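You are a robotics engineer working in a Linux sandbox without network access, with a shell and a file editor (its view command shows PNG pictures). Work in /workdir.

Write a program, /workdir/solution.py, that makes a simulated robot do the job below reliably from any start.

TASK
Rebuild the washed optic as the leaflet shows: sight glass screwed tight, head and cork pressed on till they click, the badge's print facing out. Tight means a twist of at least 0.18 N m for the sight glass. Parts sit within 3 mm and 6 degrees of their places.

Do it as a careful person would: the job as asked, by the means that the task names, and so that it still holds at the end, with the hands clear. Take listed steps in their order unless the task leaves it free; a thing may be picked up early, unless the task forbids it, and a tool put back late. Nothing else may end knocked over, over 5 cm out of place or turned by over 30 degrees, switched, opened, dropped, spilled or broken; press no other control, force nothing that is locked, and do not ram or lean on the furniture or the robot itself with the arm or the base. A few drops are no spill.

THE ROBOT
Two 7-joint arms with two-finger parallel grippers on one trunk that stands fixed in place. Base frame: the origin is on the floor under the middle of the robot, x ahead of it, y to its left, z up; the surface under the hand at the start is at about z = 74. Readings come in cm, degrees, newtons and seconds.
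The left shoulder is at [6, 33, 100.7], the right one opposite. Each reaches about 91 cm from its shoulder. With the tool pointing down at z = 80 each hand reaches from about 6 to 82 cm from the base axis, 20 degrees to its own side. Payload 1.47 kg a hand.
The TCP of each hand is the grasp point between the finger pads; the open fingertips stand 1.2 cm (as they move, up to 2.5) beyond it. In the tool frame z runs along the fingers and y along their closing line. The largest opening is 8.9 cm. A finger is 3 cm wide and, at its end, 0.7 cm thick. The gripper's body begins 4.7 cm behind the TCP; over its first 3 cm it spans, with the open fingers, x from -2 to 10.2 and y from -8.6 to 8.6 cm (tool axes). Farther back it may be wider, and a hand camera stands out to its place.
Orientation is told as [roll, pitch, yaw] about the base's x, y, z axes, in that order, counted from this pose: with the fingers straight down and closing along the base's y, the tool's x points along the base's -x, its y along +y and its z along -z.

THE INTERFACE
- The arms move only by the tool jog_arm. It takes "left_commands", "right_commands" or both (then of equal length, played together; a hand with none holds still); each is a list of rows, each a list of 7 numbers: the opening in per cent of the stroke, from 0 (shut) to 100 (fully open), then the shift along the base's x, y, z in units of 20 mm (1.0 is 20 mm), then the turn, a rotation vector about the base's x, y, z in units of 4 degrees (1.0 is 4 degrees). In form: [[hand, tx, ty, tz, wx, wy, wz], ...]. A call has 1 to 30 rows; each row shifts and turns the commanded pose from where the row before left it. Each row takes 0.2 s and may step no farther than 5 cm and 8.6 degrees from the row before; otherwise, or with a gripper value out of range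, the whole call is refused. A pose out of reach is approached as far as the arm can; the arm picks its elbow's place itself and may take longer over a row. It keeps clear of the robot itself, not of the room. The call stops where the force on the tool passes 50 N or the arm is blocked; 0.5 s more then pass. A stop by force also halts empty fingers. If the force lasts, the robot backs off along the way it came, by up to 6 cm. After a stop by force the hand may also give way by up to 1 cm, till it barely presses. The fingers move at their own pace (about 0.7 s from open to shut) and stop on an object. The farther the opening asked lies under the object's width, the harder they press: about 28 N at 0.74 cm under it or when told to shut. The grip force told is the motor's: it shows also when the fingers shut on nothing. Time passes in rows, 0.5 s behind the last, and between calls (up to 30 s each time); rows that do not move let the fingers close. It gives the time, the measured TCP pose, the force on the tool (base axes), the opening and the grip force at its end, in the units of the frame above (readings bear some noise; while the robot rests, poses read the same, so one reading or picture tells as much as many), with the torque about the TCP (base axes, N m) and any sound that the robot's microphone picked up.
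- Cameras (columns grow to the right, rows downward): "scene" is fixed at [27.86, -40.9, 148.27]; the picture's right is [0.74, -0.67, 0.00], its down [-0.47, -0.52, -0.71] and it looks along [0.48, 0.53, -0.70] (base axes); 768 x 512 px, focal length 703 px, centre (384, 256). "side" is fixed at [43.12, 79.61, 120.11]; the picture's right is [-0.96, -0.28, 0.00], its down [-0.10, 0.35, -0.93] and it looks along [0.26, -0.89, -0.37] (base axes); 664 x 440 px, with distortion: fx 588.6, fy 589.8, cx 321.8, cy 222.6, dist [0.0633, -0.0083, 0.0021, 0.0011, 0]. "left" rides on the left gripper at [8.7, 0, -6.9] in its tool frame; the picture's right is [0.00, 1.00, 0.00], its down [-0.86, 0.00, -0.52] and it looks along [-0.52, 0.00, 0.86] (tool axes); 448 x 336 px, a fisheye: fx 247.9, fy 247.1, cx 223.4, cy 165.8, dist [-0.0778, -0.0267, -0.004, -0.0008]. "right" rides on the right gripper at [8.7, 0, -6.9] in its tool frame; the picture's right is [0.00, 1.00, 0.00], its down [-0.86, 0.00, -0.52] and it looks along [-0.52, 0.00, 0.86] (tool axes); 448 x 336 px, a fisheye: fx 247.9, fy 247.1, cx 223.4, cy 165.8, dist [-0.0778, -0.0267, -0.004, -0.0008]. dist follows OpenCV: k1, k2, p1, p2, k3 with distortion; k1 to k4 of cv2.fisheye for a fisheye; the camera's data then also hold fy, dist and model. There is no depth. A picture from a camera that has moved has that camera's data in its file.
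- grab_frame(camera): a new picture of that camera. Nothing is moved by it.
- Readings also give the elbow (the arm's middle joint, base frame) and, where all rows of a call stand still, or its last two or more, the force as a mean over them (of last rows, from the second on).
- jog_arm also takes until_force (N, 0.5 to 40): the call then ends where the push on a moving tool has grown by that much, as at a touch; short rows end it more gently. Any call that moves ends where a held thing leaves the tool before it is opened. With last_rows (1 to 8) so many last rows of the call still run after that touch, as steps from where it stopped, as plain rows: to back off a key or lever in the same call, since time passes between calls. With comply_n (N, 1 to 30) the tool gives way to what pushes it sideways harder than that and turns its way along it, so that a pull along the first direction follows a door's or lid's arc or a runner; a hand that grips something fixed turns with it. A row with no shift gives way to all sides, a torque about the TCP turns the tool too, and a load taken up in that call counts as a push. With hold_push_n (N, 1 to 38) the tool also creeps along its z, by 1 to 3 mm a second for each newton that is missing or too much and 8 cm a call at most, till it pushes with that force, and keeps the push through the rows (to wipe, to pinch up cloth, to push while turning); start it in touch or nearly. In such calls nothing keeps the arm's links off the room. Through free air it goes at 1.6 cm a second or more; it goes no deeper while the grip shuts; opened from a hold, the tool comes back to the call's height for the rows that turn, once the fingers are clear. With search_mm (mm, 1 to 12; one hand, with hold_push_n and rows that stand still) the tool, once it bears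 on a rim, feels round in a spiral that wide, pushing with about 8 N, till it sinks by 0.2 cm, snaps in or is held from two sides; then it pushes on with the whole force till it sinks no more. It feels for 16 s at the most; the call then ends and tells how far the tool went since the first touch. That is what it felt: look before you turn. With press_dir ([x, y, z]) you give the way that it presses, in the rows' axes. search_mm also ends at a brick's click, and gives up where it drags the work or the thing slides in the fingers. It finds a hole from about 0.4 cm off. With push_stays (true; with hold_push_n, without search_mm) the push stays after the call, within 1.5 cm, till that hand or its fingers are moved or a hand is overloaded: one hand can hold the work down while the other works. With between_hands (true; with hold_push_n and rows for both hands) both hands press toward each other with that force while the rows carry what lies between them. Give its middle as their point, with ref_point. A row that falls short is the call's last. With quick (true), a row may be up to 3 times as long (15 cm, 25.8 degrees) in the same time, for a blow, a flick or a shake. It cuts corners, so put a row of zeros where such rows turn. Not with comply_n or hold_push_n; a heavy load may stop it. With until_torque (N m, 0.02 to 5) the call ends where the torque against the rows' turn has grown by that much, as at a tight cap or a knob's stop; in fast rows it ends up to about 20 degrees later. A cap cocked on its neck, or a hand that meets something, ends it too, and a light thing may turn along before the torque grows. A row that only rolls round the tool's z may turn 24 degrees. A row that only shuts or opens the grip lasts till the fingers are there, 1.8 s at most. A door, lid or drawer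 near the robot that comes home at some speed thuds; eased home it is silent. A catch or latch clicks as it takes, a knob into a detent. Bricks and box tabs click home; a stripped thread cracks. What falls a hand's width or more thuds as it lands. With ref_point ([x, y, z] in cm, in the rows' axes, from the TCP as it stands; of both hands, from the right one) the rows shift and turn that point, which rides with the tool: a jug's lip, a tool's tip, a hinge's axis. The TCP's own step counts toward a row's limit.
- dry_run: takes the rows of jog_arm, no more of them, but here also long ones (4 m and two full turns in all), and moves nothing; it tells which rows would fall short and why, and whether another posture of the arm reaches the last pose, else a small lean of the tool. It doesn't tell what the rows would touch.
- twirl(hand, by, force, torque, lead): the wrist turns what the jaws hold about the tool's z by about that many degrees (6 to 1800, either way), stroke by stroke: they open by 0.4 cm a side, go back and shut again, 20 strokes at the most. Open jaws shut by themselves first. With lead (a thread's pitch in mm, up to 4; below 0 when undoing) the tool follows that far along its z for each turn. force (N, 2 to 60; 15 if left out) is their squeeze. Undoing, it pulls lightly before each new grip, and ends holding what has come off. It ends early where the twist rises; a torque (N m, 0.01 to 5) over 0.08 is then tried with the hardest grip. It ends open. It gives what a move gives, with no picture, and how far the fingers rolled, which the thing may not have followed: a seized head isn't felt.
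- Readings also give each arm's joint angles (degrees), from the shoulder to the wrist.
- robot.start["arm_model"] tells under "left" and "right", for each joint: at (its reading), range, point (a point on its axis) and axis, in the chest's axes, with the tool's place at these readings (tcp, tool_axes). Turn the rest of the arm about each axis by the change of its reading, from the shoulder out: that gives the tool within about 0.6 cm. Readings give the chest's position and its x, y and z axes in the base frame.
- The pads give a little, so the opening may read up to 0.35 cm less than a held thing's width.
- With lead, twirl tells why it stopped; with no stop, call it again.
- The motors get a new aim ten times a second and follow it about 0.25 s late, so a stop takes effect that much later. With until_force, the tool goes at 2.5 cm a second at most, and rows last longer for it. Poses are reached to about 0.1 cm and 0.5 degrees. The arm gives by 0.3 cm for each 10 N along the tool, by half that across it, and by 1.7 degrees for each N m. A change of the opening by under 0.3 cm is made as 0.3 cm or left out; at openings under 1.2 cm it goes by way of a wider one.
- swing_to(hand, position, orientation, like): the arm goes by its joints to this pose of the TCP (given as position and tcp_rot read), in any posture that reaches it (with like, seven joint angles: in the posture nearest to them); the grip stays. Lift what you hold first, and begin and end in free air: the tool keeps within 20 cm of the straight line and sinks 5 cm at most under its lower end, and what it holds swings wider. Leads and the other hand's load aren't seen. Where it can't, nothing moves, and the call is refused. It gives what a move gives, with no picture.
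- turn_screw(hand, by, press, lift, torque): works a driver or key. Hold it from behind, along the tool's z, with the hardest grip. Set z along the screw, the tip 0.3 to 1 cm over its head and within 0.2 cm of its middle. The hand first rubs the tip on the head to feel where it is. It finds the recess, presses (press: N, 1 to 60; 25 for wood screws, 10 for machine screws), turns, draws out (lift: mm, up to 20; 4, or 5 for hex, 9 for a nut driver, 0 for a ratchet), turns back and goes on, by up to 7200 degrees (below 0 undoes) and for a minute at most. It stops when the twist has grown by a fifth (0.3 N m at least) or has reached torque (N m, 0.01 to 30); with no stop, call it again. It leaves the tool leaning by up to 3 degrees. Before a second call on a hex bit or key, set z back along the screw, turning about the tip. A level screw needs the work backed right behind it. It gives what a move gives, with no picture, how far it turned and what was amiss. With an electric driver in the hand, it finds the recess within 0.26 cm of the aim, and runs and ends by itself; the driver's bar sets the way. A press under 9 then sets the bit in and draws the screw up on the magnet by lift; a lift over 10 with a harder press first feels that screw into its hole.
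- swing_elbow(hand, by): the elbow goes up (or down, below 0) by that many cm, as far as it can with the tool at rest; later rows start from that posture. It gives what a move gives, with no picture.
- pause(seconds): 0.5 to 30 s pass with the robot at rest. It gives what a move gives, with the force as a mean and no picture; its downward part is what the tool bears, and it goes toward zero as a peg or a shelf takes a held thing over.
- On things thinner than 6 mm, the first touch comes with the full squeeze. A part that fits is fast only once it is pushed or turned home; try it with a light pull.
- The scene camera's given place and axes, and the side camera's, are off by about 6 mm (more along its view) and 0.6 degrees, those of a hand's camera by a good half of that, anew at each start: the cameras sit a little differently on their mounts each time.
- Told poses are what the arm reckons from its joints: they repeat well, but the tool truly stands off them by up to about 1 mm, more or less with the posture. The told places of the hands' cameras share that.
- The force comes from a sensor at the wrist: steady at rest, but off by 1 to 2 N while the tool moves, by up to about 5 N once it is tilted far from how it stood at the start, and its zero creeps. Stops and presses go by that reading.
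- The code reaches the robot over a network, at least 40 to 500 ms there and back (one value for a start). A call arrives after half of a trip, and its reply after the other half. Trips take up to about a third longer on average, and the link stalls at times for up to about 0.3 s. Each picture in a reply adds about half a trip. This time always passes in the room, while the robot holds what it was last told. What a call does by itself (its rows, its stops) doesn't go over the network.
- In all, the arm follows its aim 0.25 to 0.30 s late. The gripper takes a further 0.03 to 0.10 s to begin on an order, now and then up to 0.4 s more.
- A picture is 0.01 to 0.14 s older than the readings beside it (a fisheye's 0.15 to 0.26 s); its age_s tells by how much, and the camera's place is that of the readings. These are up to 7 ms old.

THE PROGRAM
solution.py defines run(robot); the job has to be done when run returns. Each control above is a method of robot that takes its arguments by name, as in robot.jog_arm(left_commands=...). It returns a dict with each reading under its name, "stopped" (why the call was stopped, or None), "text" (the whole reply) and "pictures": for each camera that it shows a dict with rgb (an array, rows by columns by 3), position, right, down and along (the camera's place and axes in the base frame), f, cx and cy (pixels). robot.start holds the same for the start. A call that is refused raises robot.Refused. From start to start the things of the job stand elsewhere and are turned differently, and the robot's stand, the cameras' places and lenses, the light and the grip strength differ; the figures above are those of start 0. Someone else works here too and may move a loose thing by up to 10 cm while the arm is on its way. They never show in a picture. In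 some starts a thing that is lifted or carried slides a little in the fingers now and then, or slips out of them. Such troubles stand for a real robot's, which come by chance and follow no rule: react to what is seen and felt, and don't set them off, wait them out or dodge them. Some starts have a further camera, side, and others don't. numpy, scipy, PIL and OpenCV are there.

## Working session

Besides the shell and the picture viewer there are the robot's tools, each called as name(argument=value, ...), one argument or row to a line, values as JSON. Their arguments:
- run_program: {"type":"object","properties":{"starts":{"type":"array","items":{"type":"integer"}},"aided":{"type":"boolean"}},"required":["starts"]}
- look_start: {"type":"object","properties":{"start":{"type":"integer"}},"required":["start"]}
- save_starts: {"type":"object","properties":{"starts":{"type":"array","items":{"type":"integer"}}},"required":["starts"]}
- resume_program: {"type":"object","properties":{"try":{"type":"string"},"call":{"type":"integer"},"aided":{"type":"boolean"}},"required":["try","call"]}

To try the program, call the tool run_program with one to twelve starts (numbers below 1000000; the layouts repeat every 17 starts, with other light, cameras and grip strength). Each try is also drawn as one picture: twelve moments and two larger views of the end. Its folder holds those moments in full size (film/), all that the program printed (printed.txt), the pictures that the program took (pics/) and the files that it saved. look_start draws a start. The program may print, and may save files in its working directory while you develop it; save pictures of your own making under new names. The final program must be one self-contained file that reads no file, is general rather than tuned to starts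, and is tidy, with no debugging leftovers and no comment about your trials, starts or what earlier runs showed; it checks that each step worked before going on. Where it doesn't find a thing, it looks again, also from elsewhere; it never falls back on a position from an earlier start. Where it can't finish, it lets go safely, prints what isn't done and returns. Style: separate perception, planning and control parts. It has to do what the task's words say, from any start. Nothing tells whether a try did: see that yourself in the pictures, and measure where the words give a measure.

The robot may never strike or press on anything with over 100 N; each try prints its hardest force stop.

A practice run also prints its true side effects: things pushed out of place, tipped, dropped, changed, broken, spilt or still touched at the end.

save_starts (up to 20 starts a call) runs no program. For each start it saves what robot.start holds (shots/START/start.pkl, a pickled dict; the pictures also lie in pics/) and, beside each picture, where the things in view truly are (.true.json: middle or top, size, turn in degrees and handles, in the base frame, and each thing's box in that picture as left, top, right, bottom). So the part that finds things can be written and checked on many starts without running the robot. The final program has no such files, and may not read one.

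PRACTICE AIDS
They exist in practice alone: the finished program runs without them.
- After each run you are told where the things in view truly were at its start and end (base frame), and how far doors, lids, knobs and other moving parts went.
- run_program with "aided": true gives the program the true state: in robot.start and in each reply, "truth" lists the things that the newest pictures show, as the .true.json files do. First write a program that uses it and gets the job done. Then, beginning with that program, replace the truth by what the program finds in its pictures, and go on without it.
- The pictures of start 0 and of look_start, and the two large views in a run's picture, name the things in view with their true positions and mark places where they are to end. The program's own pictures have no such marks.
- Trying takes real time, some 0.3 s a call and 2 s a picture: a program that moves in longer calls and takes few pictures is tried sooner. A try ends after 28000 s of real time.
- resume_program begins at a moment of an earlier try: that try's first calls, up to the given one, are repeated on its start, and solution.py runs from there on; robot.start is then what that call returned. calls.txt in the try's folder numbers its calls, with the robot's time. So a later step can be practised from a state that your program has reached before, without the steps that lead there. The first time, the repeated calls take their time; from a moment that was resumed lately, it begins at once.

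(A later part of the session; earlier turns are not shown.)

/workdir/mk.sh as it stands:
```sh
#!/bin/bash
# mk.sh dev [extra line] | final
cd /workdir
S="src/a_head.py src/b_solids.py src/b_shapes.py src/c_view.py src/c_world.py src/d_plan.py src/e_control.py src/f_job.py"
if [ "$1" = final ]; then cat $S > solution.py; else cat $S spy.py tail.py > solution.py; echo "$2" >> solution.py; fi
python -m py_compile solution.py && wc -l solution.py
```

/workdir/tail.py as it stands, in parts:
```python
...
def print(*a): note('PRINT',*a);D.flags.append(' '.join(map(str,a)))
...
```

run_program(
  starts=[52,53,54,55,56,57,58,60,61,62],
)

```text
start 52: the program ran to its end; ended at 604 s after 318 calls; force stops 0; side effects: none; picture: runs/043_start52/film.png
truly, at the start (base frame, cm): sealing ring middle [64.2, 19.6, 77.1], turned 115.0 degrees; valve spindle middle [69.5, 15.0, 78.3], turned 90.0 degrees; coil spring middle [63.7, 15.0, 77.7], turned 90.0 degrees; measure badge middle [69.5, 20.6, 76.2], turned -90.0 degrees; sight glass middle [53.0, 0.8, 76.1], turned 68.0 degrees; optic head middle [73.2, 5.1, 76.2], turned 42.0 degrees; cork sleeve middle [58.4, -5.8, 75.2], turned 101.0 degrees; thumb nut middle [62.0, 50.0, 91.2], turned -90.0 degrees; tasting glass middle [58.0, -25.5, 77.5], turned 90.0 degrees; top cover middle [62.0, 55.0, 90.5], turned -90.0 degrees
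truly, at the end (base frame, cm): sealing ring middle [61.5, 3.0, 81.8], turned 178.0 degrees; valve spindle middle [61.5, 3.0, 82.1], turned 90.0 degrees; coil spring middle [61.5, 3.1, 83.5], turned 90.0 degrees; measure badge middle [56.9, 3.0, 81.7], turned -90.0 degrees; sight glass middle [61.5, 3.0, 84.1], turned 54.0 degrees; optic head middle [61.5, 3.0, 87.7], turned -55.0 degrees; cork sleeve middle [61.5, 3.0, 88.4], turned 18.0 degrees; thumb nut middle [62.0, 50.0, 91.2], turned -90.0 degrees; thumb nut middle [62.0, 60.0, 91.2], turned -90.0 degrees; top cover middle [62.0, 55.0, 90.5], turned -90.0 degrees; steel barrel middle [62.0, 55.0, 83.7], turned -90.0 degrees; piston middle [62.0, 55.0, 87.6], turned -90.0 degrees
The optic is rebuilt.

start 53: the program ran to its end; ended at 617 s after 303 calls; force stops 0; side effects: none; picture: runs/043_start53/film.png
truly, at the start (base frame, cm): sealing ring middle [59.3, 20.7, 77.2], turned 83.0 degrees; valve spindle middle [64.5, 15.0, 78.3], turned 90.0 degrees; coil spring middle [58.7, 15.0, 77.7], turned 90.0 degrees; measure badge middle [64.5, 20.6, 76.2], turned -90.0 degrees; sight glass middle [47.0, -1.8, 76.1], turned -75.0 degrees; optic head middle [59.3, -10.9, 76.2], turned -157.0 degrees; cork sleeve middle [58.6, -5.2, 75.2], turned 92.0 degrees; tasting glass middle [53.0, -25.5, 77.5], turned 90.0 degrees; thumb nut middle [57.0, 50.0, 91.2], turned -90.0 degrees; tasting glass middle [61.8, -25.5, 77.5], turned 90.0 degrees; top cover middle [57.0, 55.0, 90.5], turned -90.0 degrees; tasting glass middle [70.6, -25.5, 77.5], turned 90.0 degrees; steel barrel middle [57.0, 55.0, 83.7], turned -90.0 degrees; thumb nut middle [57.0, 60.0, 91.2], turned -90.0 degrees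; red miniature middle [70.5, -34.0, 79.3], turned -90.0 degrees; piston middle [57.0, 55.0, 87.6], turned -90.0 degrees
truly, at the end (base frame, cm): sealing ring middle [56.6, 3.0, 81.8], turned -80.0 degrees; valve spindle middle [56.5, 3.0, 82.1], turned 90.0 degrees; coil spring middle [56.5, 3.1, 83.5], turned 90.0 degrees; measure badge middle [51.9, 3.0, 81.7], turned -90.0 degrees; sight glass middle [56.5, 3.0, 84.1], turned -58.0 degrees; optic head middle [56.5, 3.0, 87.7], turned 108.0 degrees; cork sleeve middle [56.5, 3.0, 88.4], turned 8.0 degrees; thumb nut middle [57.0, 50.0, 91.2], turned -90.0 degrees; thumb nut middle [57.0, 60.0, 91.2], turned -90.0 degrees; top cover middle [57.0, 55.0, 90.5], turned -90.0 degrees; steel barrel middle [57.0, 55.0, 83.7], turned -90.0 degrees; piston middle [57.0, 55.0, 87.6], turned -90.0 degrees; valve cage middle [57.0, 55.0, 78.7], turned -90.0 degrees; flight board middle [56.0, -50.0, 75.1], turned -90.0 degrees
Once more: the sight glass is not in the fingers.
Once more: the sight glass has been moved.
The optic is rebuilt.

start 54: the program ran to its end; ended at 740 s after 377 calls; force stops 0; side effects: none; picture: runs/043_start54/film.png
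truly, at the start (base frame, cm): sealing ring middle [68.7, 20.8, 77.2], turned 90.0 degrees; valve spindle middle [74.5, 15.0, 78.3], turned 90.0 degrees; coil spring middle [68.7, 15.0, 77.7], turned 90.0 degrees; measure badge middle [74.5, 20.6, 76.2], turned -90.0 degrees; sight glass middle [60.4, -4.8, 76.1], turned 44.0 degrees; optic head middle [78.2, -1.0, 76.2], turned -165.0 degrees; cork sleeve middle [66.5, -13.8, 75.2], turned -28.0 degrees; tasting glass middle [63.0, -25.5, 77.5], turned 90.0 degrees; tasting glass middle [71.8, -25.5, 77.5], turned 90.0 degrees; thumb nut middle [67.0, 50.0, 91.2], turned -90.0 degrees
truly, at the end (base frame, cm): sealing ring middle [66.4, 3.1, 81.8], turned 81.0 degrees; valve spindle middle [66.5, 3.0, 82.1], turned 89.0 degrees; coil spring middle [66.4, 3.0, 83.5], turned 90.0 degrees; measure badge middle [61.9, 3.0, 81.7], turned -90.0 degrees; sight glass middle [66.5, 3.0, 84.1], turned -16.0 degrees; optic head middle [66.5, 3.0, 87.7], turned 11.0 degrees; cork sleeve middle [66.5, 3.0, 88.4], turned 36.0 degrees; thumb nut middle [67.0, 50.0, 91.2], turned -90.0 degrees; top cover middle [67.0, 55.0, 90.5], turned -90.0 degrees
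Once more: the cork is not in the fingers.
Once more: the cork has been moved.
The optic is rebuilt.

start 55: the program ran to its end; ended at 689 s after 317 calls; force stops 0; side effects: none; picture: runs/043_start55/film.png
truly, at the start (base frame, cm): sealing ring middle [63.7, 10.8, 77.2], turned 90.0 degrees; valve spindle middle [69.5, 5.0, 78.3], turned 90.0 degrees; coil spring middle [63.7, 5.0, 77.7], turned 90.0 degrees; measure badge middle [69.5, 10.6, 76.2], turned -90.0 degrees; sight glass middle [54.3, -14.2, 76.1], turned 51.0 degrees; optic head middle [66.7, 17.8, 76.2], turned -55.0 degrees; cork sleeve middle [78.8, 1.0, 75.2], turned 121.0 degrees; tasting glass middle [58.0, -35.5, 77.5], turned 90.0 degrees; tasting glass middle [66.8, -35.5, 77.5], turned 90.0 degrees; thumb nut middle [62.0, 40.0, 91.2], turned -90.0 degrees; top cover middle [62.0, 45.0, 90.5], turned -90.0 degrees; tasting glass middle [75.6, -35.5, 77.5], turned 90.0 degrees
truly, at the end (base frame, cm): sealing ring middle [61.5, -7.1, 81.8], turned 90.0 degrees; valve spindle middle [61.5, -7.0, 82.1], turned 90.0 degrees; coil spring middle [61.4, -7.0, 83.5], turned 90.0 degrees; measure badge middle [56.9, -7.1, 81.7], turned -90.0 degrees; sight glass middle [61.5, -7.0, 84.1], turned 1.0 degrees; optic head middle [61.5, -7.0, 87.7], turned -127.0 degrees; cork sleeve middle [61.5, -7.0, 88.4], turned 131.0 degrees; top cover middle [62.0, 45.0, 90.5], turned -90.0 degrees; thumb nut middle [62.0, 40.0, 91.2], turned -90.0 degrees; steel barrel middle [62.0, 45.0, 83.7], turned -90.0 degrees
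The optic is rebuilt.

start 56: the program ran to its end; ended at 565 s after 273 calls; force stops 0; side effects: none; picture: runs/043_start56/film.png
truly, at the start (base frame, cm): sealing ring middle [60.7, 21.1, 77.0], turned 96.0 degrees; valve spindle middle [64.5, 15.0, 78.3], turned 90.0 degrees; coil spring middle [58.7, 15.0, 77.7], turned 90.0 degrees; measure badge middle [64.5, 20.6, 76.2], turned -90.0 degrees; sight glass middle [45.6, 3.5, 76.1], turned 42.0 degrees; optic head middle [47.4, -7.4, 76.2], turned -39.0 degrees; cork sleeve middle [55.9, -10.8, 75.2], turned 59.0 degrees; tasting glass middle [53.0, -25.5, 77.5], turned 90.0 degrees; tasting glass middle [61.8, -25.5, 77.5], turned 90.0 degrees; thumb nut middle [57.0, 50.0, 91.2], turned -90.0 degrees; top cover middle [57.0, 55.0, 90.5], turned -90.0 degrees; tasting glass middle [70.6, -25.5, 77.5], turned 90.0 degrees; red miniature middle [70.5, -34.0, 79.3], turned -90.0 degrees; thumb nut middle [57.0, 60.0, 91.2], turned -90.0 degrees; steel barrel middle [57.0, 55.0, 83.7], turned -90.0 degrees; piston middle [57.0, 55.0, 87.6], turned -90.0 degrees
truly, at the end (base frame, cm): sealing ring middle [56.5, 3.1, 81.8], turned 74.0 degrees; valve spindle middle [56.5, 3.0, 82.1], turned 90.0 degrees; coil spring middle [56.5, 3.1, 83.5], turned 90.0 degrees; measure badge middle [51.9, 2.9, 81.7], turned -90.0 degrees; sight glass middle [56.5, 3.0, 84.1], turned 45.0 degrees; optic head middle [56.5, 3.0, 87.7], turned -39.0 degrees; cork sleeve middle [56.5, 3.0, 88.4], turned 60.0 degrees; thumb nut middle [57.0, 50.0, 91.2], turned -90.0 degrees; thumb nut middle [57.0, 60.0, 91.2], turned -90.0 degrees; top cover middle [57.0, 55.0, 90.5], turned -90.0 degrees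; steel barrel middle [57.0, 55.0, 83.7], turned -90.0 degrees; piston middle [57.0, 55.0, 87.6], turned -90.0 degrees; valve cage middle [57.0, 55.0, 78.7], turned -90.0 degrees; flight board middle [56.0, -50.0, 75.1], turned -90.0 degrees
The optic is rebuilt.

start 57: the program ran to its end; ended at 685 s after 333 calls; force stops 0; side effects: none; picture: runs/043_start57/film.png
truly, at the start (base frame, cm): sealing ring middle [62.9, 25.4, 77.1], turned 97.0 degrees; valve spindle middle [69.5, 20.0, 78.3], turned 90.0 degrees; coil spring middle [63.7, 20.0, 77.7], turned 90.0 degrees; measure badge middle [69.5, 25.6, 76.2], turned -90.0 degrees; sight glass middle [50.4, 11.3, 76.1], turned -24.0 degrees; optic head middle [76.8, 28.2, 76.2], turned 33.0 degrees; cork sleeve middle [75.5, -0.5, 75.2], turned 165.0 degrees; tasting glass middle [58.0, -20.5, 77.5], turned 90.0 degrees; thumb nut middle [62.0, 55.0, 91.2], turned -90.0 degrees; tasting glass middle [66.8, -20.5, 77.5], turned 90.0 degrees; top cover middle [62.0, 60.0, 90.5], turned -90.0 degrees; steel barrel middle [62.0, 60.0, 83.7], turned -90.0 degrees; thumb nut middle [62.0, 65.0, 91.2], turned -90.0 degrees; piston middle [62.0, 60.0, 87.6], turned -90.0 degrees; tasting glass middle [75.6, -20.5, 77.5], turned 90.0 degrees; valve cage middle [62.0, 60.0, 78.7], turned -90.0 degrees
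truly, at the end (base frame, cm): sealing ring middle [61.4, 8.0, 81.8], turned 75.0 degrees; valve spindle middle [61.5, 8.0, 82.1], turned 87.0 degrees; coil spring middle [61.4, 8.0, 83.5], turned 88.0 degrees; measure badge middle [56.9, 8.0, 81.7], turned -90.0 degrees; sight glass middle [61.5, 8.0, 84.1], turned -23.0 degrees; optic head middle [61.5, 8.0, 87.7], turned -53.0 degrees; cork sleeve middle [61.5, 8.0, 88.4], turned 165.0 degrees; thumb nut middle [62.0, 55.0, 91.2], turned -90.0 degrees; top cover middle [62.0, 60.0, 90.5], turned -90.0 degrees; thumb nut middle [62.0, 65.0, 91.2], turned -90.0 degrees; steel barrel middle [62.0, 60.0, 83.7], turned -90.0 degrees; piston middle [62.0, 60.0, 87.6], turned -90.0 degrees
The optic is rebuilt.

start 58: the program ran to its end; ended at 891 s after 393 calls; force stops 0; side effects: none; picture: runs/043_start58/film.png
truly, at the start (base frame, cm): sealing ring middle [64.2, 20.4, 77.2], turned 108.0 degrees; valve spindle middle [69.5, 15.0, 78.3], turned 90.0 degrees; coil spring middle [63.7, 15.0, 77.7], turned 90.0 degrees; measure badge middle [69.5, 20.6, 76.2], turned -90.0 degrees; sight glass middle [77.2, -1.9, 76.1], turned -85.0 degrees; optic head middle [66.6, -9.4, 76.2], turned 30.0 degrees; cork sleeve middle [67.1, -19.3, 75.2], turned 6.0 degrees; thumb nut middle [62.0, 50.0, 91.2], turned -90.0 degrees; tasting glass middle [58.0, -25.5, 77.5], turned 90.0 degrees; top cover middle [62.0, 55.0, 90.5], turned -90.0 degrees; steel barrel middle [62.0, 55.0, 83.7], turned -90.0 degrees; piston middle [62.0, 55.0, 87.6], turned -90.0 degrees
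truly, at the end (base frame, cm): sealing ring middle [61.5, 3.1, 81.8], turned 150.0 degrees; valve spindle middle [61.5, 3.0, 82.1], turned 90.0 degrees; coil spring middle [61.5, 3.0, 83.5], turned 90.0 degrees; measure badge middle [56.9, 3.0, 81.7], turned -90.0 degrees; sight glass middle [61.5, 3.0, 84.1], turned -90.0 degrees; optic head middle [61.5, 3.0, 87.7], turned 31.0 degrees; cork sleeve middle [61.5, 3.0, 88.4], turned 100.0 degrees; thumb nut middle [62.0, 50.0, 91.2], turned -90.0 degrees; top cover middle [62.0, 55.0, 90.5], turned -90.0 degrees; steel barrel middle [62.0, 55.0, 83.7], turned -90.0 degrees
The optic is rebuilt.

start 60: the program ran to its end; ended at 852 s after 370 calls; force stops 0; side effects: none; picture: runs/043_start60/film.png
truly, at the start (base frame, cm): sealing ring middle [64.9, 15.9, 77.1], turned 90.0 degrees; valve spindle middle [69.5, 10.0, 78.3], turned 90.0 degrees; coil spring middle [63.7, 10.0, 77.7], turned 90.0 degrees; measure badge middle [69.5, 15.6, 76.2], turned -90.0 degrees; sight glass middle [69.6, -15.4, 76.1], turned 99.0 degrees; optic head middle [72.6, -22.2, 76.2], turned -75.0 degrees; cork sleeve middle [53.1, -18.2, 75.2], turned -71.0 degrees; tasting glass middle [58.0, -30.5, 77.5], turned 90.0 degrees; thumb nut middle [62.0, 45.0, 91.2], turned -90.0 degrees; tasting glass middle [66.8, -30.5, 77.5], turned 90.0 degrees; top cover middle [62.0, 50.0, 90.5], turned -90.0 degrees; steel barrel middle [62.0, 50.0, 83.7], turned -90.0 degrees; piston middle [62.0, 50.0, 87.6], turned -90.0 degrees
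truly, at the end (base frame, cm): sealing ring middle [61.6, -2.0, 81.8], turned 83.0 degrees; valve spindle middle [61.5, -2.0, 82.1], turned 90.0 degrees; coil spring middle [61.4, -1.9, 83.5], turned 90.0 degrees; measure badge middle [56.9, -2.0, 81.7], turned -90.0 degrees; sight glass middle [61.5, -2.0, 84.1], turned 159.0 degrees; optic head middle [61.5, -2.0, 87.7], turned 12.0 degrees; cork sleeve middle [61.5, -2.0, 88.4], turned -71.0 degrees; thumb nut middle [62.0, 55.0, 91.2], turned -90.0 degrees; top cover middle [62.0, 50.0, 90.5], turned -90.0 degrees; thumb nut middle [62.0, 45.0, 91.2], turned -90.0 degrees; steel barrel middle [62.0, 50.0, 83.7], turned -90.0 degrees; piston middle [62.0, 50.0, 87.6], turned -90.0 degrees
The optic is rebuilt.

start 61: the program ran to its end; ended at 657 s after 279 calls; force stops 0; side effects: none; picture: runs/043_start61/film.png
truly, at the start (base frame, cm): sealing ring middle [68.8, 20.9, 77.2], turned 91.0 degrees; valve spindle middle [74.5, 15.0, 78.3], turned 90.0 degrees; coil spring middle [68.7, 15.0, 77.7], turned 90.0 degrees; measure badge middle [74.5, 20.6, 76.2], turned -90.0 degrees; sight glass middle [54.5, 17.4, 76.1], turned -155.0 degrees; optic head middle [69.7, -11.7, 76.2], turned 130.0 degrees; cork sleeve middle [79.0, -10.8, 75.2], turned 118.0 degrees; tasting glass middle [63.0, -25.5, 77.5], turned 90.0 degrees; tasting glass middle [71.8, -25.5, 77.5], turned 90.0 degrees; thumb nut middle [67.0, 50.0, 91.2], turned -90.0 degrees
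truly, at the end (base frame, cm): sealing ring middle [100.0, 22.4, 75.8], turned 172.0 degrees; valve spindle middle [74.5, 15.0, 78.3], turned 90.0 degrees; coil spring middle [68.7, 15.0, 77.7], turned 90.0 degrees; measure badge middle [74.5, 20.6, 76.2], turned -90.0 degrees; sight glass middle [54.5, 17.4, 76.1], turned -155.0 degrees; optic head middle [69.7, -11.7, 76.2], turned 130.0 degrees; cork sleeve middle [79.0, -10.8, 75.2], turned 118.0 degrees; thumb nut middle [67.0, 50.0, 91.2], turned -90.0 degrees; thumb nut middle [67.0, 60.0, 91.2], turned -90.0 degrees; top cover middle [67.0, 55.0, 90.5], turned -90.0 degrees
Once more: a part has left the fingers.
Once more: the sealing ring is not where it was.
Once more: the sealing ring is not where it was.
Once more: the sealing ring is not where it was.
Once more: the sealing ring has been moved.
Once more: the sealing ring is not where it was.
Once more: the sealing ring is not where it was.
Once more: the sealing ring is not where it was.
Stopped: the sealing ring could not be fitted. Not fitted: sealing ring, valve spindle, spring, sight glass, head, cork, badge.

start 62: the program ran to its end; ended at 622 s after 305 calls; force stops 0; side effects: none; picture: runs/043_start62/film.png
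truly, at the start (base frame, cm): sealing ring middle [58.7, 20.8, 77.2], turned 90.0 degrees; valve spindle middle [64.5, 15.0, 78.3], turned 90.0 degrees; coil spring middle [58.7, 15.0, 77.7], turned 90.0 degrees; measure badge middle [64.5, 20.6, 76.2], turned -90.0 degrees; sight glass middle [73.6, 0.9, 76.1], turned -109.0 degrees; optic head middle [74.3, 19.9, 76.2], turned -13.0 degrees; cork sleeve middle [53.1, -10.8, 75.2], turned -93.0 degrees; thumb nut middle [57.0, 50.0, 91.2], turned -90.0 degrees; tasting glass middle [53.0, -25.5, 77.5], turned 90.0 degrees; tasting glass middle [61.8, -25.5, 77.5], turned 90.0 degrees; top cover middle [57.0, 55.0, 90.5], turned -90.0 degrees; steel barrel middle [57.0, 55.0, 83.7], turned -90.0 degrees; piston middle [57.0, 55.0, 87.6], turned -90.0 degrees; thumb nut middle [57.0, 60.0, 91.2], turned -90.0 degrees; tasting glass middle [70.6, -25.5, 77.5], turned 90.0 degrees; valve cage middle [57.0, 55.0, 78.7], turned -90.0 degrees
truly, at the end (base frame, cm): sealing ring middle [56.5, 2.9, 81.8], turned 84.0 degrees; valve spindle middle [56.5, 3.0, 82.1], turned 90.0 degrees; coil spring middle [56.5, 3.0, 83.5], turned 89.0 degrees; measure badge middle [51.9, 3.0, 81.7], turned -90.0 degrees; sight glass middle [56.5, 3.0, 84.1], turned -129.0 degrees; optic head middle [56.5, 3.0, 87.7], turned -18.0 degrees; cork sleeve middle [56.5, 3.0, 88.4], turned -93.0 degrees; thumb nut middle [57.0, 50.0, 91.2], turned -90.0 degrees; thumb nut middle [57.0, 60.0, 91.2], turned -90.0 degrees; top cover middle [57.0, 55.0, 90.5], turned -90.0 degrees; steel barrel middle [57.0, 55.0, 83.7], turned -90.0 degrees; piston middle [57.0, 55.0, 87.6], turned -90.0 degrees; valve cage middle [57.0, 55.0, 78.7],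 turned -90.0 degrees; flight board middle [56.0, -50.0, 75.1], turned -90.0 degrees
The optic is rebuilt.
```

```bash
cd /workdir && ls runs/043_start61 runs/043_start61/pics | head -60; sed -n 30,75p runs/043_start61/calls.txt | cut -c1-260
```

```text
runs/043_start61:
calls.txt
film
film.png
pics
printed.txt
solution.py

runs/043_start61/pics:
000_left.json
000_left.png
000_right.json
000_right.png
000_scene.json
000_scene.png
000_side.json
000_side.png
008_right.json
008_right.png
010_right.json
010_right.png
013_right.json
013_right.png
021_left.json
021_left.png
023_left.json
023_left.png
025_left.json
025_left.png
030_left.json
030_left.png
035_left.json
035_left.png
040_left.json
040_left.png
044_left.json
044_left.png
058_left.json
058_left.png
063_left.json
063_left.png
067_left.json
067_left.png
074_left.json
074_left.png
078_left.json
078_left.png
083_left.json
083_left.png
099_left.json
099_left.png
104_left.json
104_left.png
108_left.json
108_left.png
121_right.json
121_right.png
123_right.json
123_right.png
125_right.json
30 55.9 s jog_arm
31 56.7 s jog_arm
32 56.8 s grab_frame
33 57.6 s jog_arm
34 60.9 s jog_arm
35 61.7 s jog_arm
36 61.8 s grab_frame
37 66.4 s jog_arm
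38 73.2 s jog_arm
39 75.6 s jog_arm
40 76.4 s jog_arm
41 80.5 s jog_arm
42 81.7 s jog_arm
43 83.8 s jog_arm
44 85.6 s jog_arm
45 86.4 s jog_arm
46 86.5 s grab_frame
47 87.4 s jog_arm
48 90.6 s jog_arm
49 91.4 s jog_arm
50 91.5 s grab_frame
51 92.4 s jog_arm
52 95.6 s jog_arm
53 96.4 s jog_arm
54 96.5 s grab_frame
55 115.0 s jog_arm
56 120.8 s jog_arm
57 121.6 s jog_arm
58 121.7 s grab_frame
59 122.5 s jog_arm
60 125.8 s jog_arm
61 126.6 s jog_arm
62 126.7 s grab_frame
63 127.6 s jog_arm
64 130.8 s jog_arm
65 131.7 s jog_arm
66 131.8 s grab_frame
67 135.1 s jog_arm
68 140.9 s jog_arm
69 142.0 s jog_arm
70 144.0 s jog_arm
71 146.0 s jog_arm
72 147.0 s jog_arm
73 148.2 s jog_arm
74 150.2 s jog_arm
75 151.4 s jog_arm
```

View /workdir/runs/043_start61/film.png

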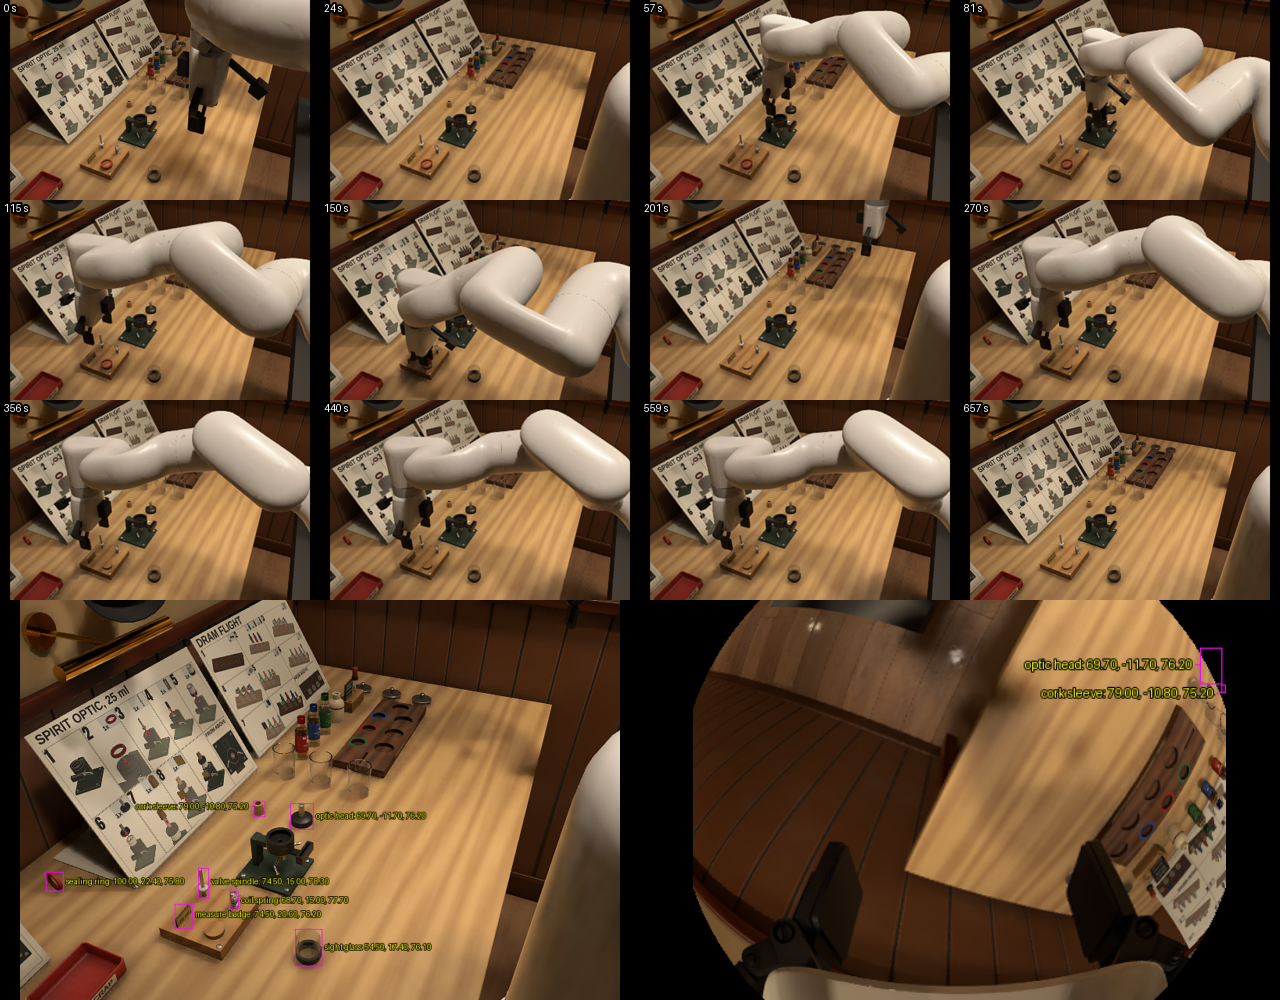

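```bash
cd /workdir && sed -n 76,90p runs/043_start61/calls.txt; ./mk.sh dev "D.stop=SPINDLE; ATTEMPTS=1"
```

```text
76 152.9 s jog_arm
77 154.1 s jog_arm
78 155.5 s jog_arm
79 156.5 s jog_arm
80 156.6 s grab_frame
81 157.5 s jog_arm
82 160.7 s jog_arm
83 161.5 s jog_arm
84 161.6 s grab_frame
85 162.5 s jog_arm
86 165.7 s jog_arm
87 166.5 s jog_arm
88 166.6 s grab_frame
89 180.0 s jog_arm
90 181.8 s jog_arm
1654 solution.py
```

run_program(
  starts=[61],
  aided=true,
)

```text
start 61: the program ran to its end; ended at 170 s after 89 calls; force stops 0; side effects: none; picture: runs/044_start61/film.png
truly, at the start (base frame, cm): sealing ring middle [68.8, 20.9, 77.2], turned 91.0 degrees; valve spindle middle [74.5, 15.0, 78.3], turned 90.0 degrees; coil spring middle [68.7, 15.0, 77.7], turned 90.0 degrees; measure badge middle [74.5, 20.6, 76.2], turned -90.0 degrees; sight glass middle [54.5, 17.4, 76.1], turned -155.0 degrees; optic head middle [69.7, -11.7, 76.2], turned 130.0 degrees; cork sleeve middle [79.0, -10.8, 75.2], turned 118.0 degrees; tasting glass middle [63.0, -25.5, 77.5], turned 90.0 degrees; tasting glass middle [71.8, -25.5, 77.5], turned 90.0 degrees; thumb nut middle [67.0, 50.0, 91.2], turned -90.0 degrees
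truly, at the end (base frame, cm): sealing ring middle [66.4, 3.0, 81.8], turned 83.0 degrees; valve spindle middle [74.5, 15.0, 78.3], turned 90.0 degrees; coil spring middle [68.7, 15.0, 77.7], turned 90.0 degrees; measure badge middle [74.5, 20.6, 76.2], turned -90.0 degrees; sight glass middle [54.5, 17.4, 76.1], turned -155.0 degrees; optic head middle [69.7, -11.7, 76.2], turned 130.0 degrees; cork sleeve middle [79.0, -10.8, 75.2], turned 118.0 degrees; thumb nut middle [67.0, 50.0, 91.2], turned -90.0 degrees; thumb nut middle [67.0, 60.0, 91.2], turned -90.0 degrees; top cover middle [67.0, 55.0, 90.5], turned -90.0 degrees
170s taps {} ['Stopped: dev stop. Not fitted: valve spindle, spring, sight glass, head, cork, badge.']
```

```bash
cd /workdir && cat runs/044_start61/log.txt; sed -n '68,95p' runs/044_start61/calls.log | cut -c1-250; ls runs/043_start61/film; grep -l "left the fingers\|not in the fingers" runs/*/log.txt | while read f; do echo $f $(grep -B3 "left the fingers\|not in the fingers" $f | grep "PRINT\|STEP" | tr '\n' ' '); done
```

```text
93   nests [ 0.07 -0.04  0.07] [ 0.07 -0.03  0.07] [ 0.08 -0.04  0.07]
93 stand [66.52  3.01 74.07] err [0.02 0.01 0.07] -0.08 tray -0.11 left mount [-0.21 -0.34  0.07  0.08  0.08 -0.02]
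93 STEP sealing ring
126   ring 3.0 [ 0.1  -0.    0.22] tilt 0 1.5 0.92
154   inhand over [ 0.01 -0.01  0.17] tilt 0 w 1.85 g 9.4 
161   seated True 0.78 (array([-0.12, -0.01, -0.07]), 0)
161 PRINT Stopped: dev stop. Not fitted: valve spindle, spring, sight glass, head, cork, badge.
65 126s l jog_ 1r g8.90 d[-0.04,-0.06,-0.47] t[0.0,0.0,0.0]  -> [68.77,20.67,88.14] [0.3,-0.1,-176.0] F[0.0,0.3,-0.1] w8.85 g0.2 
66 126s l grab {'camera': 'left'} ->  
#   ring 3.0 [ 0.1  -0.    0.22] tilt 0 1.5 0.92
67 130s l jog_ 1r g4.60 d[0.0,0.0,0.37] t[0.0,0.0,0.0]  -> [68.76,20.71,88.45] [0.3,-0.2,-176.0] F[-0.1,0.1,-0.2] w4.59 g0.1 
68 136s l jog_ 26r g4.60 d[0.14,0.19,0.06] t[0.0,-0.7,-179.9]  -> [69.13,21.0,88.42] [0.0,0.2,4.1] F[-0.2,0.1,-0.3] w4.59 g0.1 
69 137s l jog_ 2r g4.60 d[-0.23,-0.1,-4.75] t[0.0,0.0,0.0]  -> [68.83,20.93,83.73] [0.0,0.2,4.3] F[-0.1,0.3,0.1] w4.59 g0.1 
70 139s l jog_ 7r g4.60 d[0.07,-0.03,-3.06] t[0.0,0.0,0.0]  -> [68.94,20.94,80.63] [0.0,0.2,4.3] F[-0.1,0.2,0.0] w4.59 g0.1 
71 141s l jog_ 7r g4.60 d[-0.04,-0.04,-0.96] t[0.0,0.0,0.0] {'until_force': 2.5} -> [68.83,20.83,79.59] [0.0,0.2,4.3] F[-0.1,0.3,0.1] w4.59 g0.1 
72 143s l jog_ 1r g2.60 d[0.0,0.0,0.0] t[0.0,0.0,0.0]  -> [68.83,20.86,79.59] [0.0,0.2,4.3] F[0.0,0.2,-0.1] w2.63 g1.5 
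73 144s l jog_ 3r g1.60 d[0.0,0.0,0.3] t[0.0,0.0,0.0]  -> [68.84,20.87,79.91] [0.0,0.1,4.3] F[-0.1,0.1,0.0] w1.85 g9.6 
74 146s l jog_ 7r g1.60 d[0.0,0.0,1.0] t[0.0,0.0,0.0]  -> [68.78,20.85,80.94] [0.0,0.1,4.3] F[-0.2,0.1,-0.2] w1.85 g9.3 
75 147s l jog_ 3r g1.60 d[0.0,0.0,3.0] t[0.0,0.0,0.0]  -> [68.8,20.84,83.9] [0.0,0.2,4.3] F[-0.2,0.3,-0.3] w1.85 g9.2 
76 148s l jog_ 2r g1.60 d[0.0,0.0,4.67] t[0.0,0.0,0.0]  -> [68.83,20.88,88.64] [0.0,0.1,4.3] F[-0.1,0.2,0.1] w1.85 g10.1 
77 150s l jog_ 7r g1.60 d[-2.31,-17.87,-0.07] t[0.0,-0.1,-4.3]  -> [66.48,2.94,88.47] [0.2,-0.1,-0.1] F[-0.3,0.1,0.0] w1.85 g9.9 
78 152s l jog_ 1r g1.60 d[0.04,0.07,-1.9] t[0.0,0.0,0.0]  -> [66.61,3.04,86.67] [-0.1,0.1,-0.1] F[0.0,0.2,0.1] w1.85 g9.2 
79 154s l jog_ 6r g1.60 d[-0.09,-0.03,-0.6] t[0.0,0.0,0.0]  -> [66.51,3.01,86.12] [-0.1,0.1,-0.1] F[-0.1,0.2,-0.1] w1.85 g9.4 
80 154s l grab {'camera': 'left'} ->  
#   inhand over [ 0.01 -0.01  0.17] tilt 0 w 1.85 g 9.4 
81 156s l jog_ 14r g1.60 d[0.0,0.0,-2.0] t[0.0,0.0,0.0] {'until_force': 2.5} -> [66.47,2.99,85.07] [-0.1,0.1,-0.1] F[-0.1,0.1,0.3] w1.85 g9.4 ['stopped in row 9 (left']
82 157s l jog_ 1r g4.20 d[0.0,0.0,0.0] t[0.0,0.0,0.0]  -> [66.46,2.99,85.06] [-0.1,0.1,-0.1] F[0.0,0.2,0.0] w4.2 g0.1 
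83 159s l jog_ 4r g4.20 d[0.0,0.0,4.0] t[0.0,0.0,0.0]  -> [66.43,2.98,89.04] [-0.1,0.2,-0.2] F[-0.3,0.2,-0.4] w4.2 g0.1 
84 161s l jog_ 1r g8.90 d[0.09,0.03,-0.53] t[0.0,0.0,0.0]  -> [66.58,3.0,88.45] [-0.1,0.1,-0.2] F[-0.1,0.2,-0.2] w8.88 g0.0 
85 161s l grab {'camera': 'left'} ->  
#   seated True 0.78 (array([-0.12, -0.01, -0.07]), 0)
# PRINT Stopped: dev stop. Not fitted: valve spindle, spring, sight glass, head, cork, badge.
86 164s l jog_ 12r g8.90 d[-28.59,17.01,0.06] t[0.0,0.0,0.0]  -> [37.93,20.05,88.47] [-0.2,0.0,-0.1] F[-0.3,0.4,0.1] w8.88 g0.1 
87 166s l jog_ 5r g8.90 d[0.06,-0.04,14.23] t[0.0,0.0,0.0]  -> [37.98,20.06,102.74] [-0.1,0.1,-0.2] F[0.0,0.1,-0.4] w8.88 g0.0 
88 167s l jog_ 1r g8.90 d[0.01,-0.05,-0.04] t[0.0,0.0,0.0]  -> [38.05,19.98,102.76] [-0.1,0.1,-0.2] F[-0.1,0.1,-0.3] w8.88 g0.0 
00_0s.png
01_24s.png
02_57s.png
03_81s.png
04_115s.png
05_150s.png
06_201s.png
07_270s.png
08_356s.png
09_440s.png
10_559s.png
11_657s.png
runs/022_start10/log.txt 178 STEP valve spindle 190 PRINT Once more: the valve spindle is not in the fingers.
runs/022_start11/log.txt 128 STEP sealing ring 178 PRINT Once more: the sealing ring is not in the fingers. 216 PRINT Once more: the sealing ring is not in the fingers.
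runs/023_start8/log.txt 422 STEP cork 443 PRINT Once more: the cork is not in the fingers.
runs/024_start19/log.txt 102 STEP sealing ring 147 PRINT Once more: the sealing ring is not in the fingers.
runs/024_start24/log.txt 622 PRINT Once more: the cork is not in the fingers.
runs/024_start26/log.txt 101 STEP sealing ring 152 PRINT Once more: the sealing ring is not in the fingers.
runs/027_start11/log.txt
runs/027_start19/log.txt
runs/027_start26/log.txt
runs/028_start38/log.txt 420 STEP head 450 PRINT Once more: the head is not in the fingers.
runs/028_start40/log.txt 290 STEP sight glass 310 PRINT Once more: the sight glass is not in the fingers.
runs/028_start42/log.txt 379 STEP head 403 PRINT Once more: the head is not in the fingers.
runs/033_start49/log.txt 102 STEP sealing ring 147 PRINT Once more: the sealing ring is not in the fingers.
runs/042_start28/log.txt 232 STEP sight glass 256 PRINT Once more: the sight glass is not in the fingers.
runs/042_start30/log.txt 766 PRINT Once more: a part has left the fingers.
runs/042_start33/log.txt 399 PRINT Once more: the sight glass is not in the fingers. 749 PRINT Once more: a part has left the fingers.
```

```bash
cd /workdir && for r in 022_start11 024_start19 024_start26 033_start49; do echo == $r; grep -B7 -A0 "sealing ring is not in the fingers" runs/$r/calls.log | cut -c1-220 | head -20; grep "ring 3\|ring 10" runs/$r/log.txt; done; cat x_ring.py | head -60
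```

```text
== 022_start11
68 170s l jog_ 26r g4.60 d[-0.01,0.1,-0.0] t[0.0,0.0,-179.7]  -> [58.73,20.73,88.5] [0.2,-0.3,2.3] F[0.4,-0.1,-0.3] w4.55 g0.1 
69 171s l jog_ 2r g4.60 d[-0.01,0.13,-5.04] t[0.0,0.0,0.0]  -> [58.8,20.89,83.42] [0.2,-0.3,2.4] F[0.3,0.1,-0.4] w4.55 g0.0 
70 172s l jog_ 1r g4.60 d[-0.08,-0.03,-2.96] t[0.0,0.0,0.0]  -> [58.63,20.82,80.52] [0.2,-0.3,2.4] F[0.1,-0.2,-0.5] w4.55 g0.0 
71 174s l jog_ 8r g4.60 d[0.09,0.04,-1.06] t[0.0,0.0,0.0] {'until_force': 2.5} -> [58.69,20.9,79.44] [0.1,-0.3,2.4] F[0.0,-0.5,-0.4] w4.55 g0.1 
72 176s l jog_ 1r g2.70 d[0.0,0.0,0.0] t[0.0,0.0,0.0]  -> [58.69,20.88,79.49] [0.1,-0.3,2.4] F[0.3,-0.9,0.6] w2.76 g1.4 
73 177s l jog_ 1r g2.10 d[0.0,0.0,0.25] t[0.0,0.0,0.0]  -> [58.76,20.93,79.85] [0.1,-0.4,2.5] F[-0.2,-0.4,1.0] w2.17 g0.5 
74 178s l jog_ 4r g2.10 d[0.0,0.0,4.0] t[0.0,0.0,0.0]  -> [58.68,20.94,80.41] [-0.1,0.1,2.5] F[-0.3,0.1,-0.8] w1.96 g0.1 ['stopped in row 1 (left hand): the held thing left the tool; the commanded pose is now the measure
# PRINT Once more: the sealing ring is not in the fingers.
--
92 207s l jog_ 7r g4.60 d[-0.01,-0.03,-0.93] t[0.0,0.0,0.0] {'until_force': 2.5} -> [58.67,21.0,79.45] [0.1,0.3,2.3] F[0.3,-0.2,-0.2] w4.55 g0.1 
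93 208s l jog_ 1r g2.70 d[0.0,0.0,0.0] t[0.0,0.0,0.0]  -> [58.66,20.98,79.55] [0.1,0.2,2.3] F[-0.1,-0.3,0.6] w2.73 g1.1 
94 210s l jog_ 1r g2.10 d[0.0,0.0,0.25] t[0.0,0.0,0.0]  -> [58.68,21.0,79.77] [0.1,0.2,2.3] F[0.0,0.1,0.1] w2.31 g1.7 
95 212s l jog_ 4r g2.10 d[0.0,0.0,4.0] t[0.0,0.0,0.0]  -> [58.62,20.96,83.74] [0.0,0.2,2.3] F[0.0,-0.1,-0.7] w2.17 g3.1 
96 213s l jog_ 2r g2.10 d[0.0,0.0,4.81] t[0.0,0.0,0.0]  -> [58.6,20.97,88.58] [0.1,0.2,2.3] F[-0.1,0.1,-0.6] w2.17 g3.1 
97 215s l jog_ 7r g2.10 d[-2.07,-17.95,-0.03] t[-0.1,-0.2,-2.3]  -> [56.59,3.0,88.62] [-0.1,0.0,-0.2] F[0.0,0.0,-0.7] w2.17 g3.2 
98 216s l jog_ 1r g2.10 d[-0.06,0.02,-2.07] t[0.0,0.0,0.0]  -> [56.49,3.07,86.57] [-0.2,0.0,-0.3] F[0.0,-0.4,-0.3] w1.99 g0.1 
# PRINT Once more: the sealing ring is not in the fingers.
162   ring 3.0 [0.02 0.06 0.01] tilt 0 0.1 0.9
193   ring 3.0 [0.07 0.04 0.04] tilt 0 1.4 0.9
234   ring 3.0 None None
== 024_start19
69 139s l jog_ 3r g4.60 d[1.51,-0.23,-0.09] t[0.9,8.9,-15.5]  -> [60.15,20.57,88.44] [0.2,-8.9,166.5] F[0.0,-1.0,-0.2] w4.61 g0.1 
70 140s l jog_ 2r g4.60 d[0.05,-0.05,-5.15] t[0.0,0.0,0.0]  -> [60.2,20.48,83.28] [0.2,-8.9,166.5] F[0.0,-0.8,0.0] w4.56 g0.0 
71 141s l jog_ 1r g4.60 d[-0.45,0.15,-2.95] t[0.0,0.0,0.0]  -> [59.78,20.65,80.41] [0.2,-8.8,166.6] F[-0.1,-0.9,0.2] w4.61 g0.1 
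72 143s l jog_ 8r g4.60 d[-0.19,0.02,-1.07] t[0.0,0.0,0.0] {'until_force': 2.5} -> [59.56,20.65,79.29] [0.2,-8.9,166.6] F[0.0,-0.7,-0.2] w4.56 g0.0 
73 144s l jog_ 1r g2.70 d[0.0,0.0,0.0] t[0.0,0.0,0.0]  -> [59.59,20.64,79.35] [0.3,-8.8,166.5] F[-1.0,-0.8,2.0] w2.88 g18.9 
74 145s l jog_ 1r g2.10 d[0.04,-0.01,0.25] t[0.0,0.0,0.0]  -> [59.66,20.58,79.56] [0.1,-8.8,166.6] F[-0.2,-0.3,0.2] w2.09 g5.1 
75 147s l jog_ 4r g2.10 d[0.6,-0.15,3.95] t[0.0,0.0,0.0]  -> [60.17,20.52,83.48] [0.1,-8.8,166.6] F[-0.4,-1.1,-0.3] w2.11 g0.0 ['stopped in row 4 (left hand): the held thing left the tool; the commanded pose is now the m
# PRINT Once more: the sealing ring is not in the fingers.
135   ring 3.0 [-0.04  0.05 -0.08] tilt 7 8.9 0.87
167   ring 3.0 [-0.07  0.05 -0.15] tilt 25 25.8 0.9
== 024_start26
68 143s l jog_ 26r g4.60 d[3.64,0.23,-0.02] t[-26.9,9.0,-173.9]  -> [67.31,16.03,88.47] [-2.7,15.8,3.6] F[0.1,-0.1,0.0] w4.61 g0.1 
69 144s l jog_ 2r g4.60 d[0.03,0.04,-5.62] t[0.5,1.6,-0.1]  -> [67.32,16.1,82.78] [-2.2,17.3,3.8] F[0.0,-0.2,-0.1] w4.61 g0.0 
70 145s l jog_ 1r g4.60 d[-1.15,-0.11,-2.69] t[1.7,5.9,-0.6]  -> [66.2,15.96,80.04] [0.3,22.9,4.1] F[-0.5,-0.4,-1.3] w4.61 g0.1 
71 147s l jog_ 7r g4.60 d[-0.42,0.0,-0.87] t[0.0,0.0,0.0] {'until_force': 2.5} -> [65.77,16.03,79.31] [0.3,22.9,4.1] F[0.2,0.0,-0.2] w4.61 g0.2 
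72 149s l jog_ 1r g2.70 d[0.0,0.0,0.0] t[0.0,0.0,0.0]  -> [65.85,16.0,79.39] [0.1,22.8,4.2] F[2.4,-1.0,2.3] w3.57 g27.3 
73 151s l jog_ 1r g2.10 d[0.1,0.01,0.23] t[0.0,0.0,0.0]  -> [65.91,16.03,79.58] [0.3,22.9,4.1] F[0.2,0.1,0.9] w2.2 g3.1 ['stopped in row 1 (left hand): the held thing left the tool; the commanded pose is now the measured
74 152s l jog_ 4r g2.10 d[1.56,0.11,3.68] t[0.0,0.0,0.0]  -> [66.21,16.09,80.21] [0.2,22.9,4.1] F[-0.3,0.1,-0.5] w2.03 g0.0 ['stopped in row 1 (left hand): the held thing left the tool; the commanded pose is now the meas
# PRINT Once more: the sealing ring is not in the fingers.
135   ring 3.0 [ 0.  0. -0.] tilt 22 23.0 0.89
168   ring 3.0 [0.02 0.07 0.  ] tilt 21 20.8 0.91
== 033_start49
67 138s l jog_ 1r g4.60 d[0.0,0.0,0.49] t[0.0,0.0,0.0]  -> [68.71,20.78,88.47] [0.3,-0.2,-176.0] F[-0.3,-0.2,0.1] w4.61 g0.1 
68 140s l jog_ 4r g4.60 d[2.45,-0.92,-0.01] t[3.4,7.1,-22.7]  -> [71.25,19.89,88.53] [-2.3,-7.6,161.6] F[-0.3,-0.3,0.1] w4.61 g0.0 
69 141s l jog_ 2r g4.60 d[-0.09,-0.03,-5.42] t[0.2,2.0,-0.1]  -> [71.09,19.8,83.08] [-1.9,-9.3,161.6] F[0.0,-0.2,0.3] w4.61 g0.1 
70 143s l jog_ 6r g4.60 d[-0.57,0.35,-2.89] t[0.8,4.1,-0.0]  -> [70.58,20.24,80.2] [-1.2,-13.3,161.4] F[0.0,-0.1,0.2] w4.61 g0.1 
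71 145s l jog_ 7r g4.60 d[-0.27,0.0,-0.98] t[0.0,0.0,0.0] {'until_force': 2.5} -> [70.32,20.1,79.24] [-1.2,-13.8,161.4] F[0.1,-0.1,0.3] w4.61 g0.0 
72 146s l jog_ 1r g2.60 d[0.0,0.0,0.0] t[0.0,0.0,0.0]  -> [70.36,20.2,79.28] [-1.2,-13.7,161.4] F[0.3,0.1,0.9] w3.58 g23.8 
73 147s l jog_ 3r g1.60 d[0.06,-0.03,0.29] t[0.0,0.0,0.0]  -> [70.38,20.12,79.6] [-1.3,-13.8,161.4] F[-0.2,0.1,0.8] w1.6 g0.5 ['stopped in row 3 (left hand): the held thing left the tool; the commanded pose is now the me
# PRINT Once more: the sealing ring is not in the fingers.
135   ring 3.0 [ 0.03 -0.04 -0.07] tilt 22 23.4 0.91
168   ring 3.0 [ 0.05 -0.07  0.07] tilt 180 1.3 0.95
def build(self):
    self.prepare();scene,arm=self.scene,self.builder;rng=np.random.default_rng(int(abs(arm.position[0])*1000));D.tag='ring'
    for k in range(14):
        try:
            self.fetch(RING)
            self.travel(arm.reach.upright(scene.stand.position+12.5*UP));inhand(self,RING,'x')
            a=rng.uniform(0,360);tgt=scene.tray.position+heading(a)*rng.choice([0,.5,1.,1.4,2.5,4])+(3+2.5+rng.choice([.7,3]))*UP
            if k%5==4:tgt=scene.stand.position+[*rng.uniform(-1,1,2)*[1.5,1.5],13.5]
            self.travel(arm.reach.upright(tgt));arm.grip(4.4);raise Mishap('dropped at '+str(tgt-scene.tray.position))
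        except Mishap as m:
            note('RR',m);self.after_mishap(RING)
            if scene.at_seat(RING):break
Job.build=build
```

```bash
cd /workdir && cat > solution.py <<'E'
import numpy as np
def T(d,n='sealing ring'):
    t=d.get('truth') or []
    if isinstance(t,dict):t=t['things']
    return [(x['centre'],x['tilt']) for x in t if x['name']==n]
def run(r):
    d=r.start;print(d['time_s'],d['left_position'],d['left_width'],d['left_grasp_force'],T(d))
    d=r.jog_arm(left_commands=[[1.6/8.9*100,0,0,1.17,0,0,0]]*2)
    print(d['time_s'],d['left_position'],d['left_width'],d['left_grasp_force'],d['stopped'],[l for l in d['text'].split('\n') if 'heard' in l],T(d))
    for k in range(8):
        d=r.grab_frame(camera='scene');print(d.get('time_s'),T(d))
    d=r.pause(seconds=2);d=r.grab_frame(camera='scene');print(d.get('time_s'),T(d))
E
```

```text
(no output)
```

resume_program(
  try="043_start61",
  call=76,
  aided=true,
)

```text
start 61: the program ran to its end; ended at 158 s after 11 calls; force stops 0; side effects: none; picture: runs/045_start61/film.png
truly, at the start (base frame, cm): sealing ring middle [68.8, 20.9, 77.2], turned 91.0 degrees; valve spindle middle [74.5, 15.0, 78.3], turned 90.0 degrees; coil spring middle [68.7, 15.0, 77.7], turned 90.0 degrees; measure badge middle [74.5, 20.6, 76.2], turned -90.0 degrees; sight glass middle [54.5, 17.4, 76.1], turned -155.0 degrees; optic head middle [69.7, -11.7, 76.2], turned 130.0 degrees; cork sleeve middle [79.0, -10.8, 75.2], turned 118.0 degrees; tasting glass middle [63.0, -25.5, 77.5], turned 90.0 degrees; tasting glass middle [71.8, -25.5, 77.5], turned 90.0 degrees; thumb nut middle [67.0, 50.0, 91.2], turned -90.0 degrees
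truly, at the end (base frame, cm): sealing ring middle [100.0, 22.4, 75.8], turned 172.0 degrees; valve spindle middle [74.5, 15.0, 78.3], turned 90.0 degrees; coil spring middle [68.7, 15.0, 77.7], turned 90.0 degrees; measure badge middle [74.5, 20.6, 76.2], turned -90.0 degrees; sight glass middle [54.5, 17.4, 76.1], turned -155.0 degrees; optic head middle [69.7, -11.7, 76.2], turned 130.0 degrees; cork sleeve middle [79.0, -10.8, 75.2], turned 118.0 degrees; scrap tray middle [81.5, 36.0, 75.3], turned -90.0 degrees; thumb nut middle [67.0, 50.0, 91.2], turned -90.0 degrees; top cover middle [67.0, 55.0, 90.5], turned -90.0 degrees; steel barrel middle [67.0, 55.0, 83.7], turned -90.0 degrees; piston middle [67.0, 55.0, 87.6], turned -90.0 degrees; leaflet middle [96.9, -4.0, 87.3], turned -90.0 degrees; thumb nut middle [67.0, 60.0, 91.2], turned -90.0 degrees
152.9 [68.74, 20.85, 88.5] 1.43 0.0 [([78.1, 25.5, 76.1], 65)]
153.9 [68.7, 20.79, 93.16] 1.43 0.0 None [] [([98.2, 22.6, 75.8], 90)]
None [([98.8, 22.5, 75.8], 90)]
None [([99.7, 22.4, 75.8], 90)]
None [([100.0, 22.4, 75.8], 90)]
None [([100.0, 22.4, 75.8], 90)]
None [([100.0, 22.4, 75.8], 90)]
None [([100.0, 22.4, 75.8], 90)]
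None [([100.0, 22.4, 75.8], 90)]
None [([100.0, 22.4, 75.8], 90)]
None [([100.0, 22.4, 75.8], 90)]
```

```bash
cd /workdir && cat > solution.py <<'E'
import numpy as np
def T(d,n='sealing ring'):
    t=d.get('truth') or []
    if isinstance(t,dict):t=t['things']
    return [(x['centre'],x['tilt']) for x in t if x['name']==n]
def run(r):
    d=r.start;print(d['time_s'],d['left_position'],d['left_width'],d['left_grasp_force'],T(d))
    for j in range(5):
      d=r.jog_arm(left_commands=[[1.6/8.9*100,0,0,.45,0,0,0]])
      print(d['time_s'],d['left_position'],d['left_width'],d['left_grasp_force'],d['stopped'],[l for l in d['text'].split('\n') if 'heard' in l],T(d))
      if d['left_grasp_force']<1:break
    for k in range(5):
        d=r.grab_frame(camera='scene');print(d.get('time_s'),T(d))
    d=r.pause(seconds=2);d=r.grab_frame(camera='scene');print(d.get('time_s'),T(d))
E
```

```text
(no output)
```

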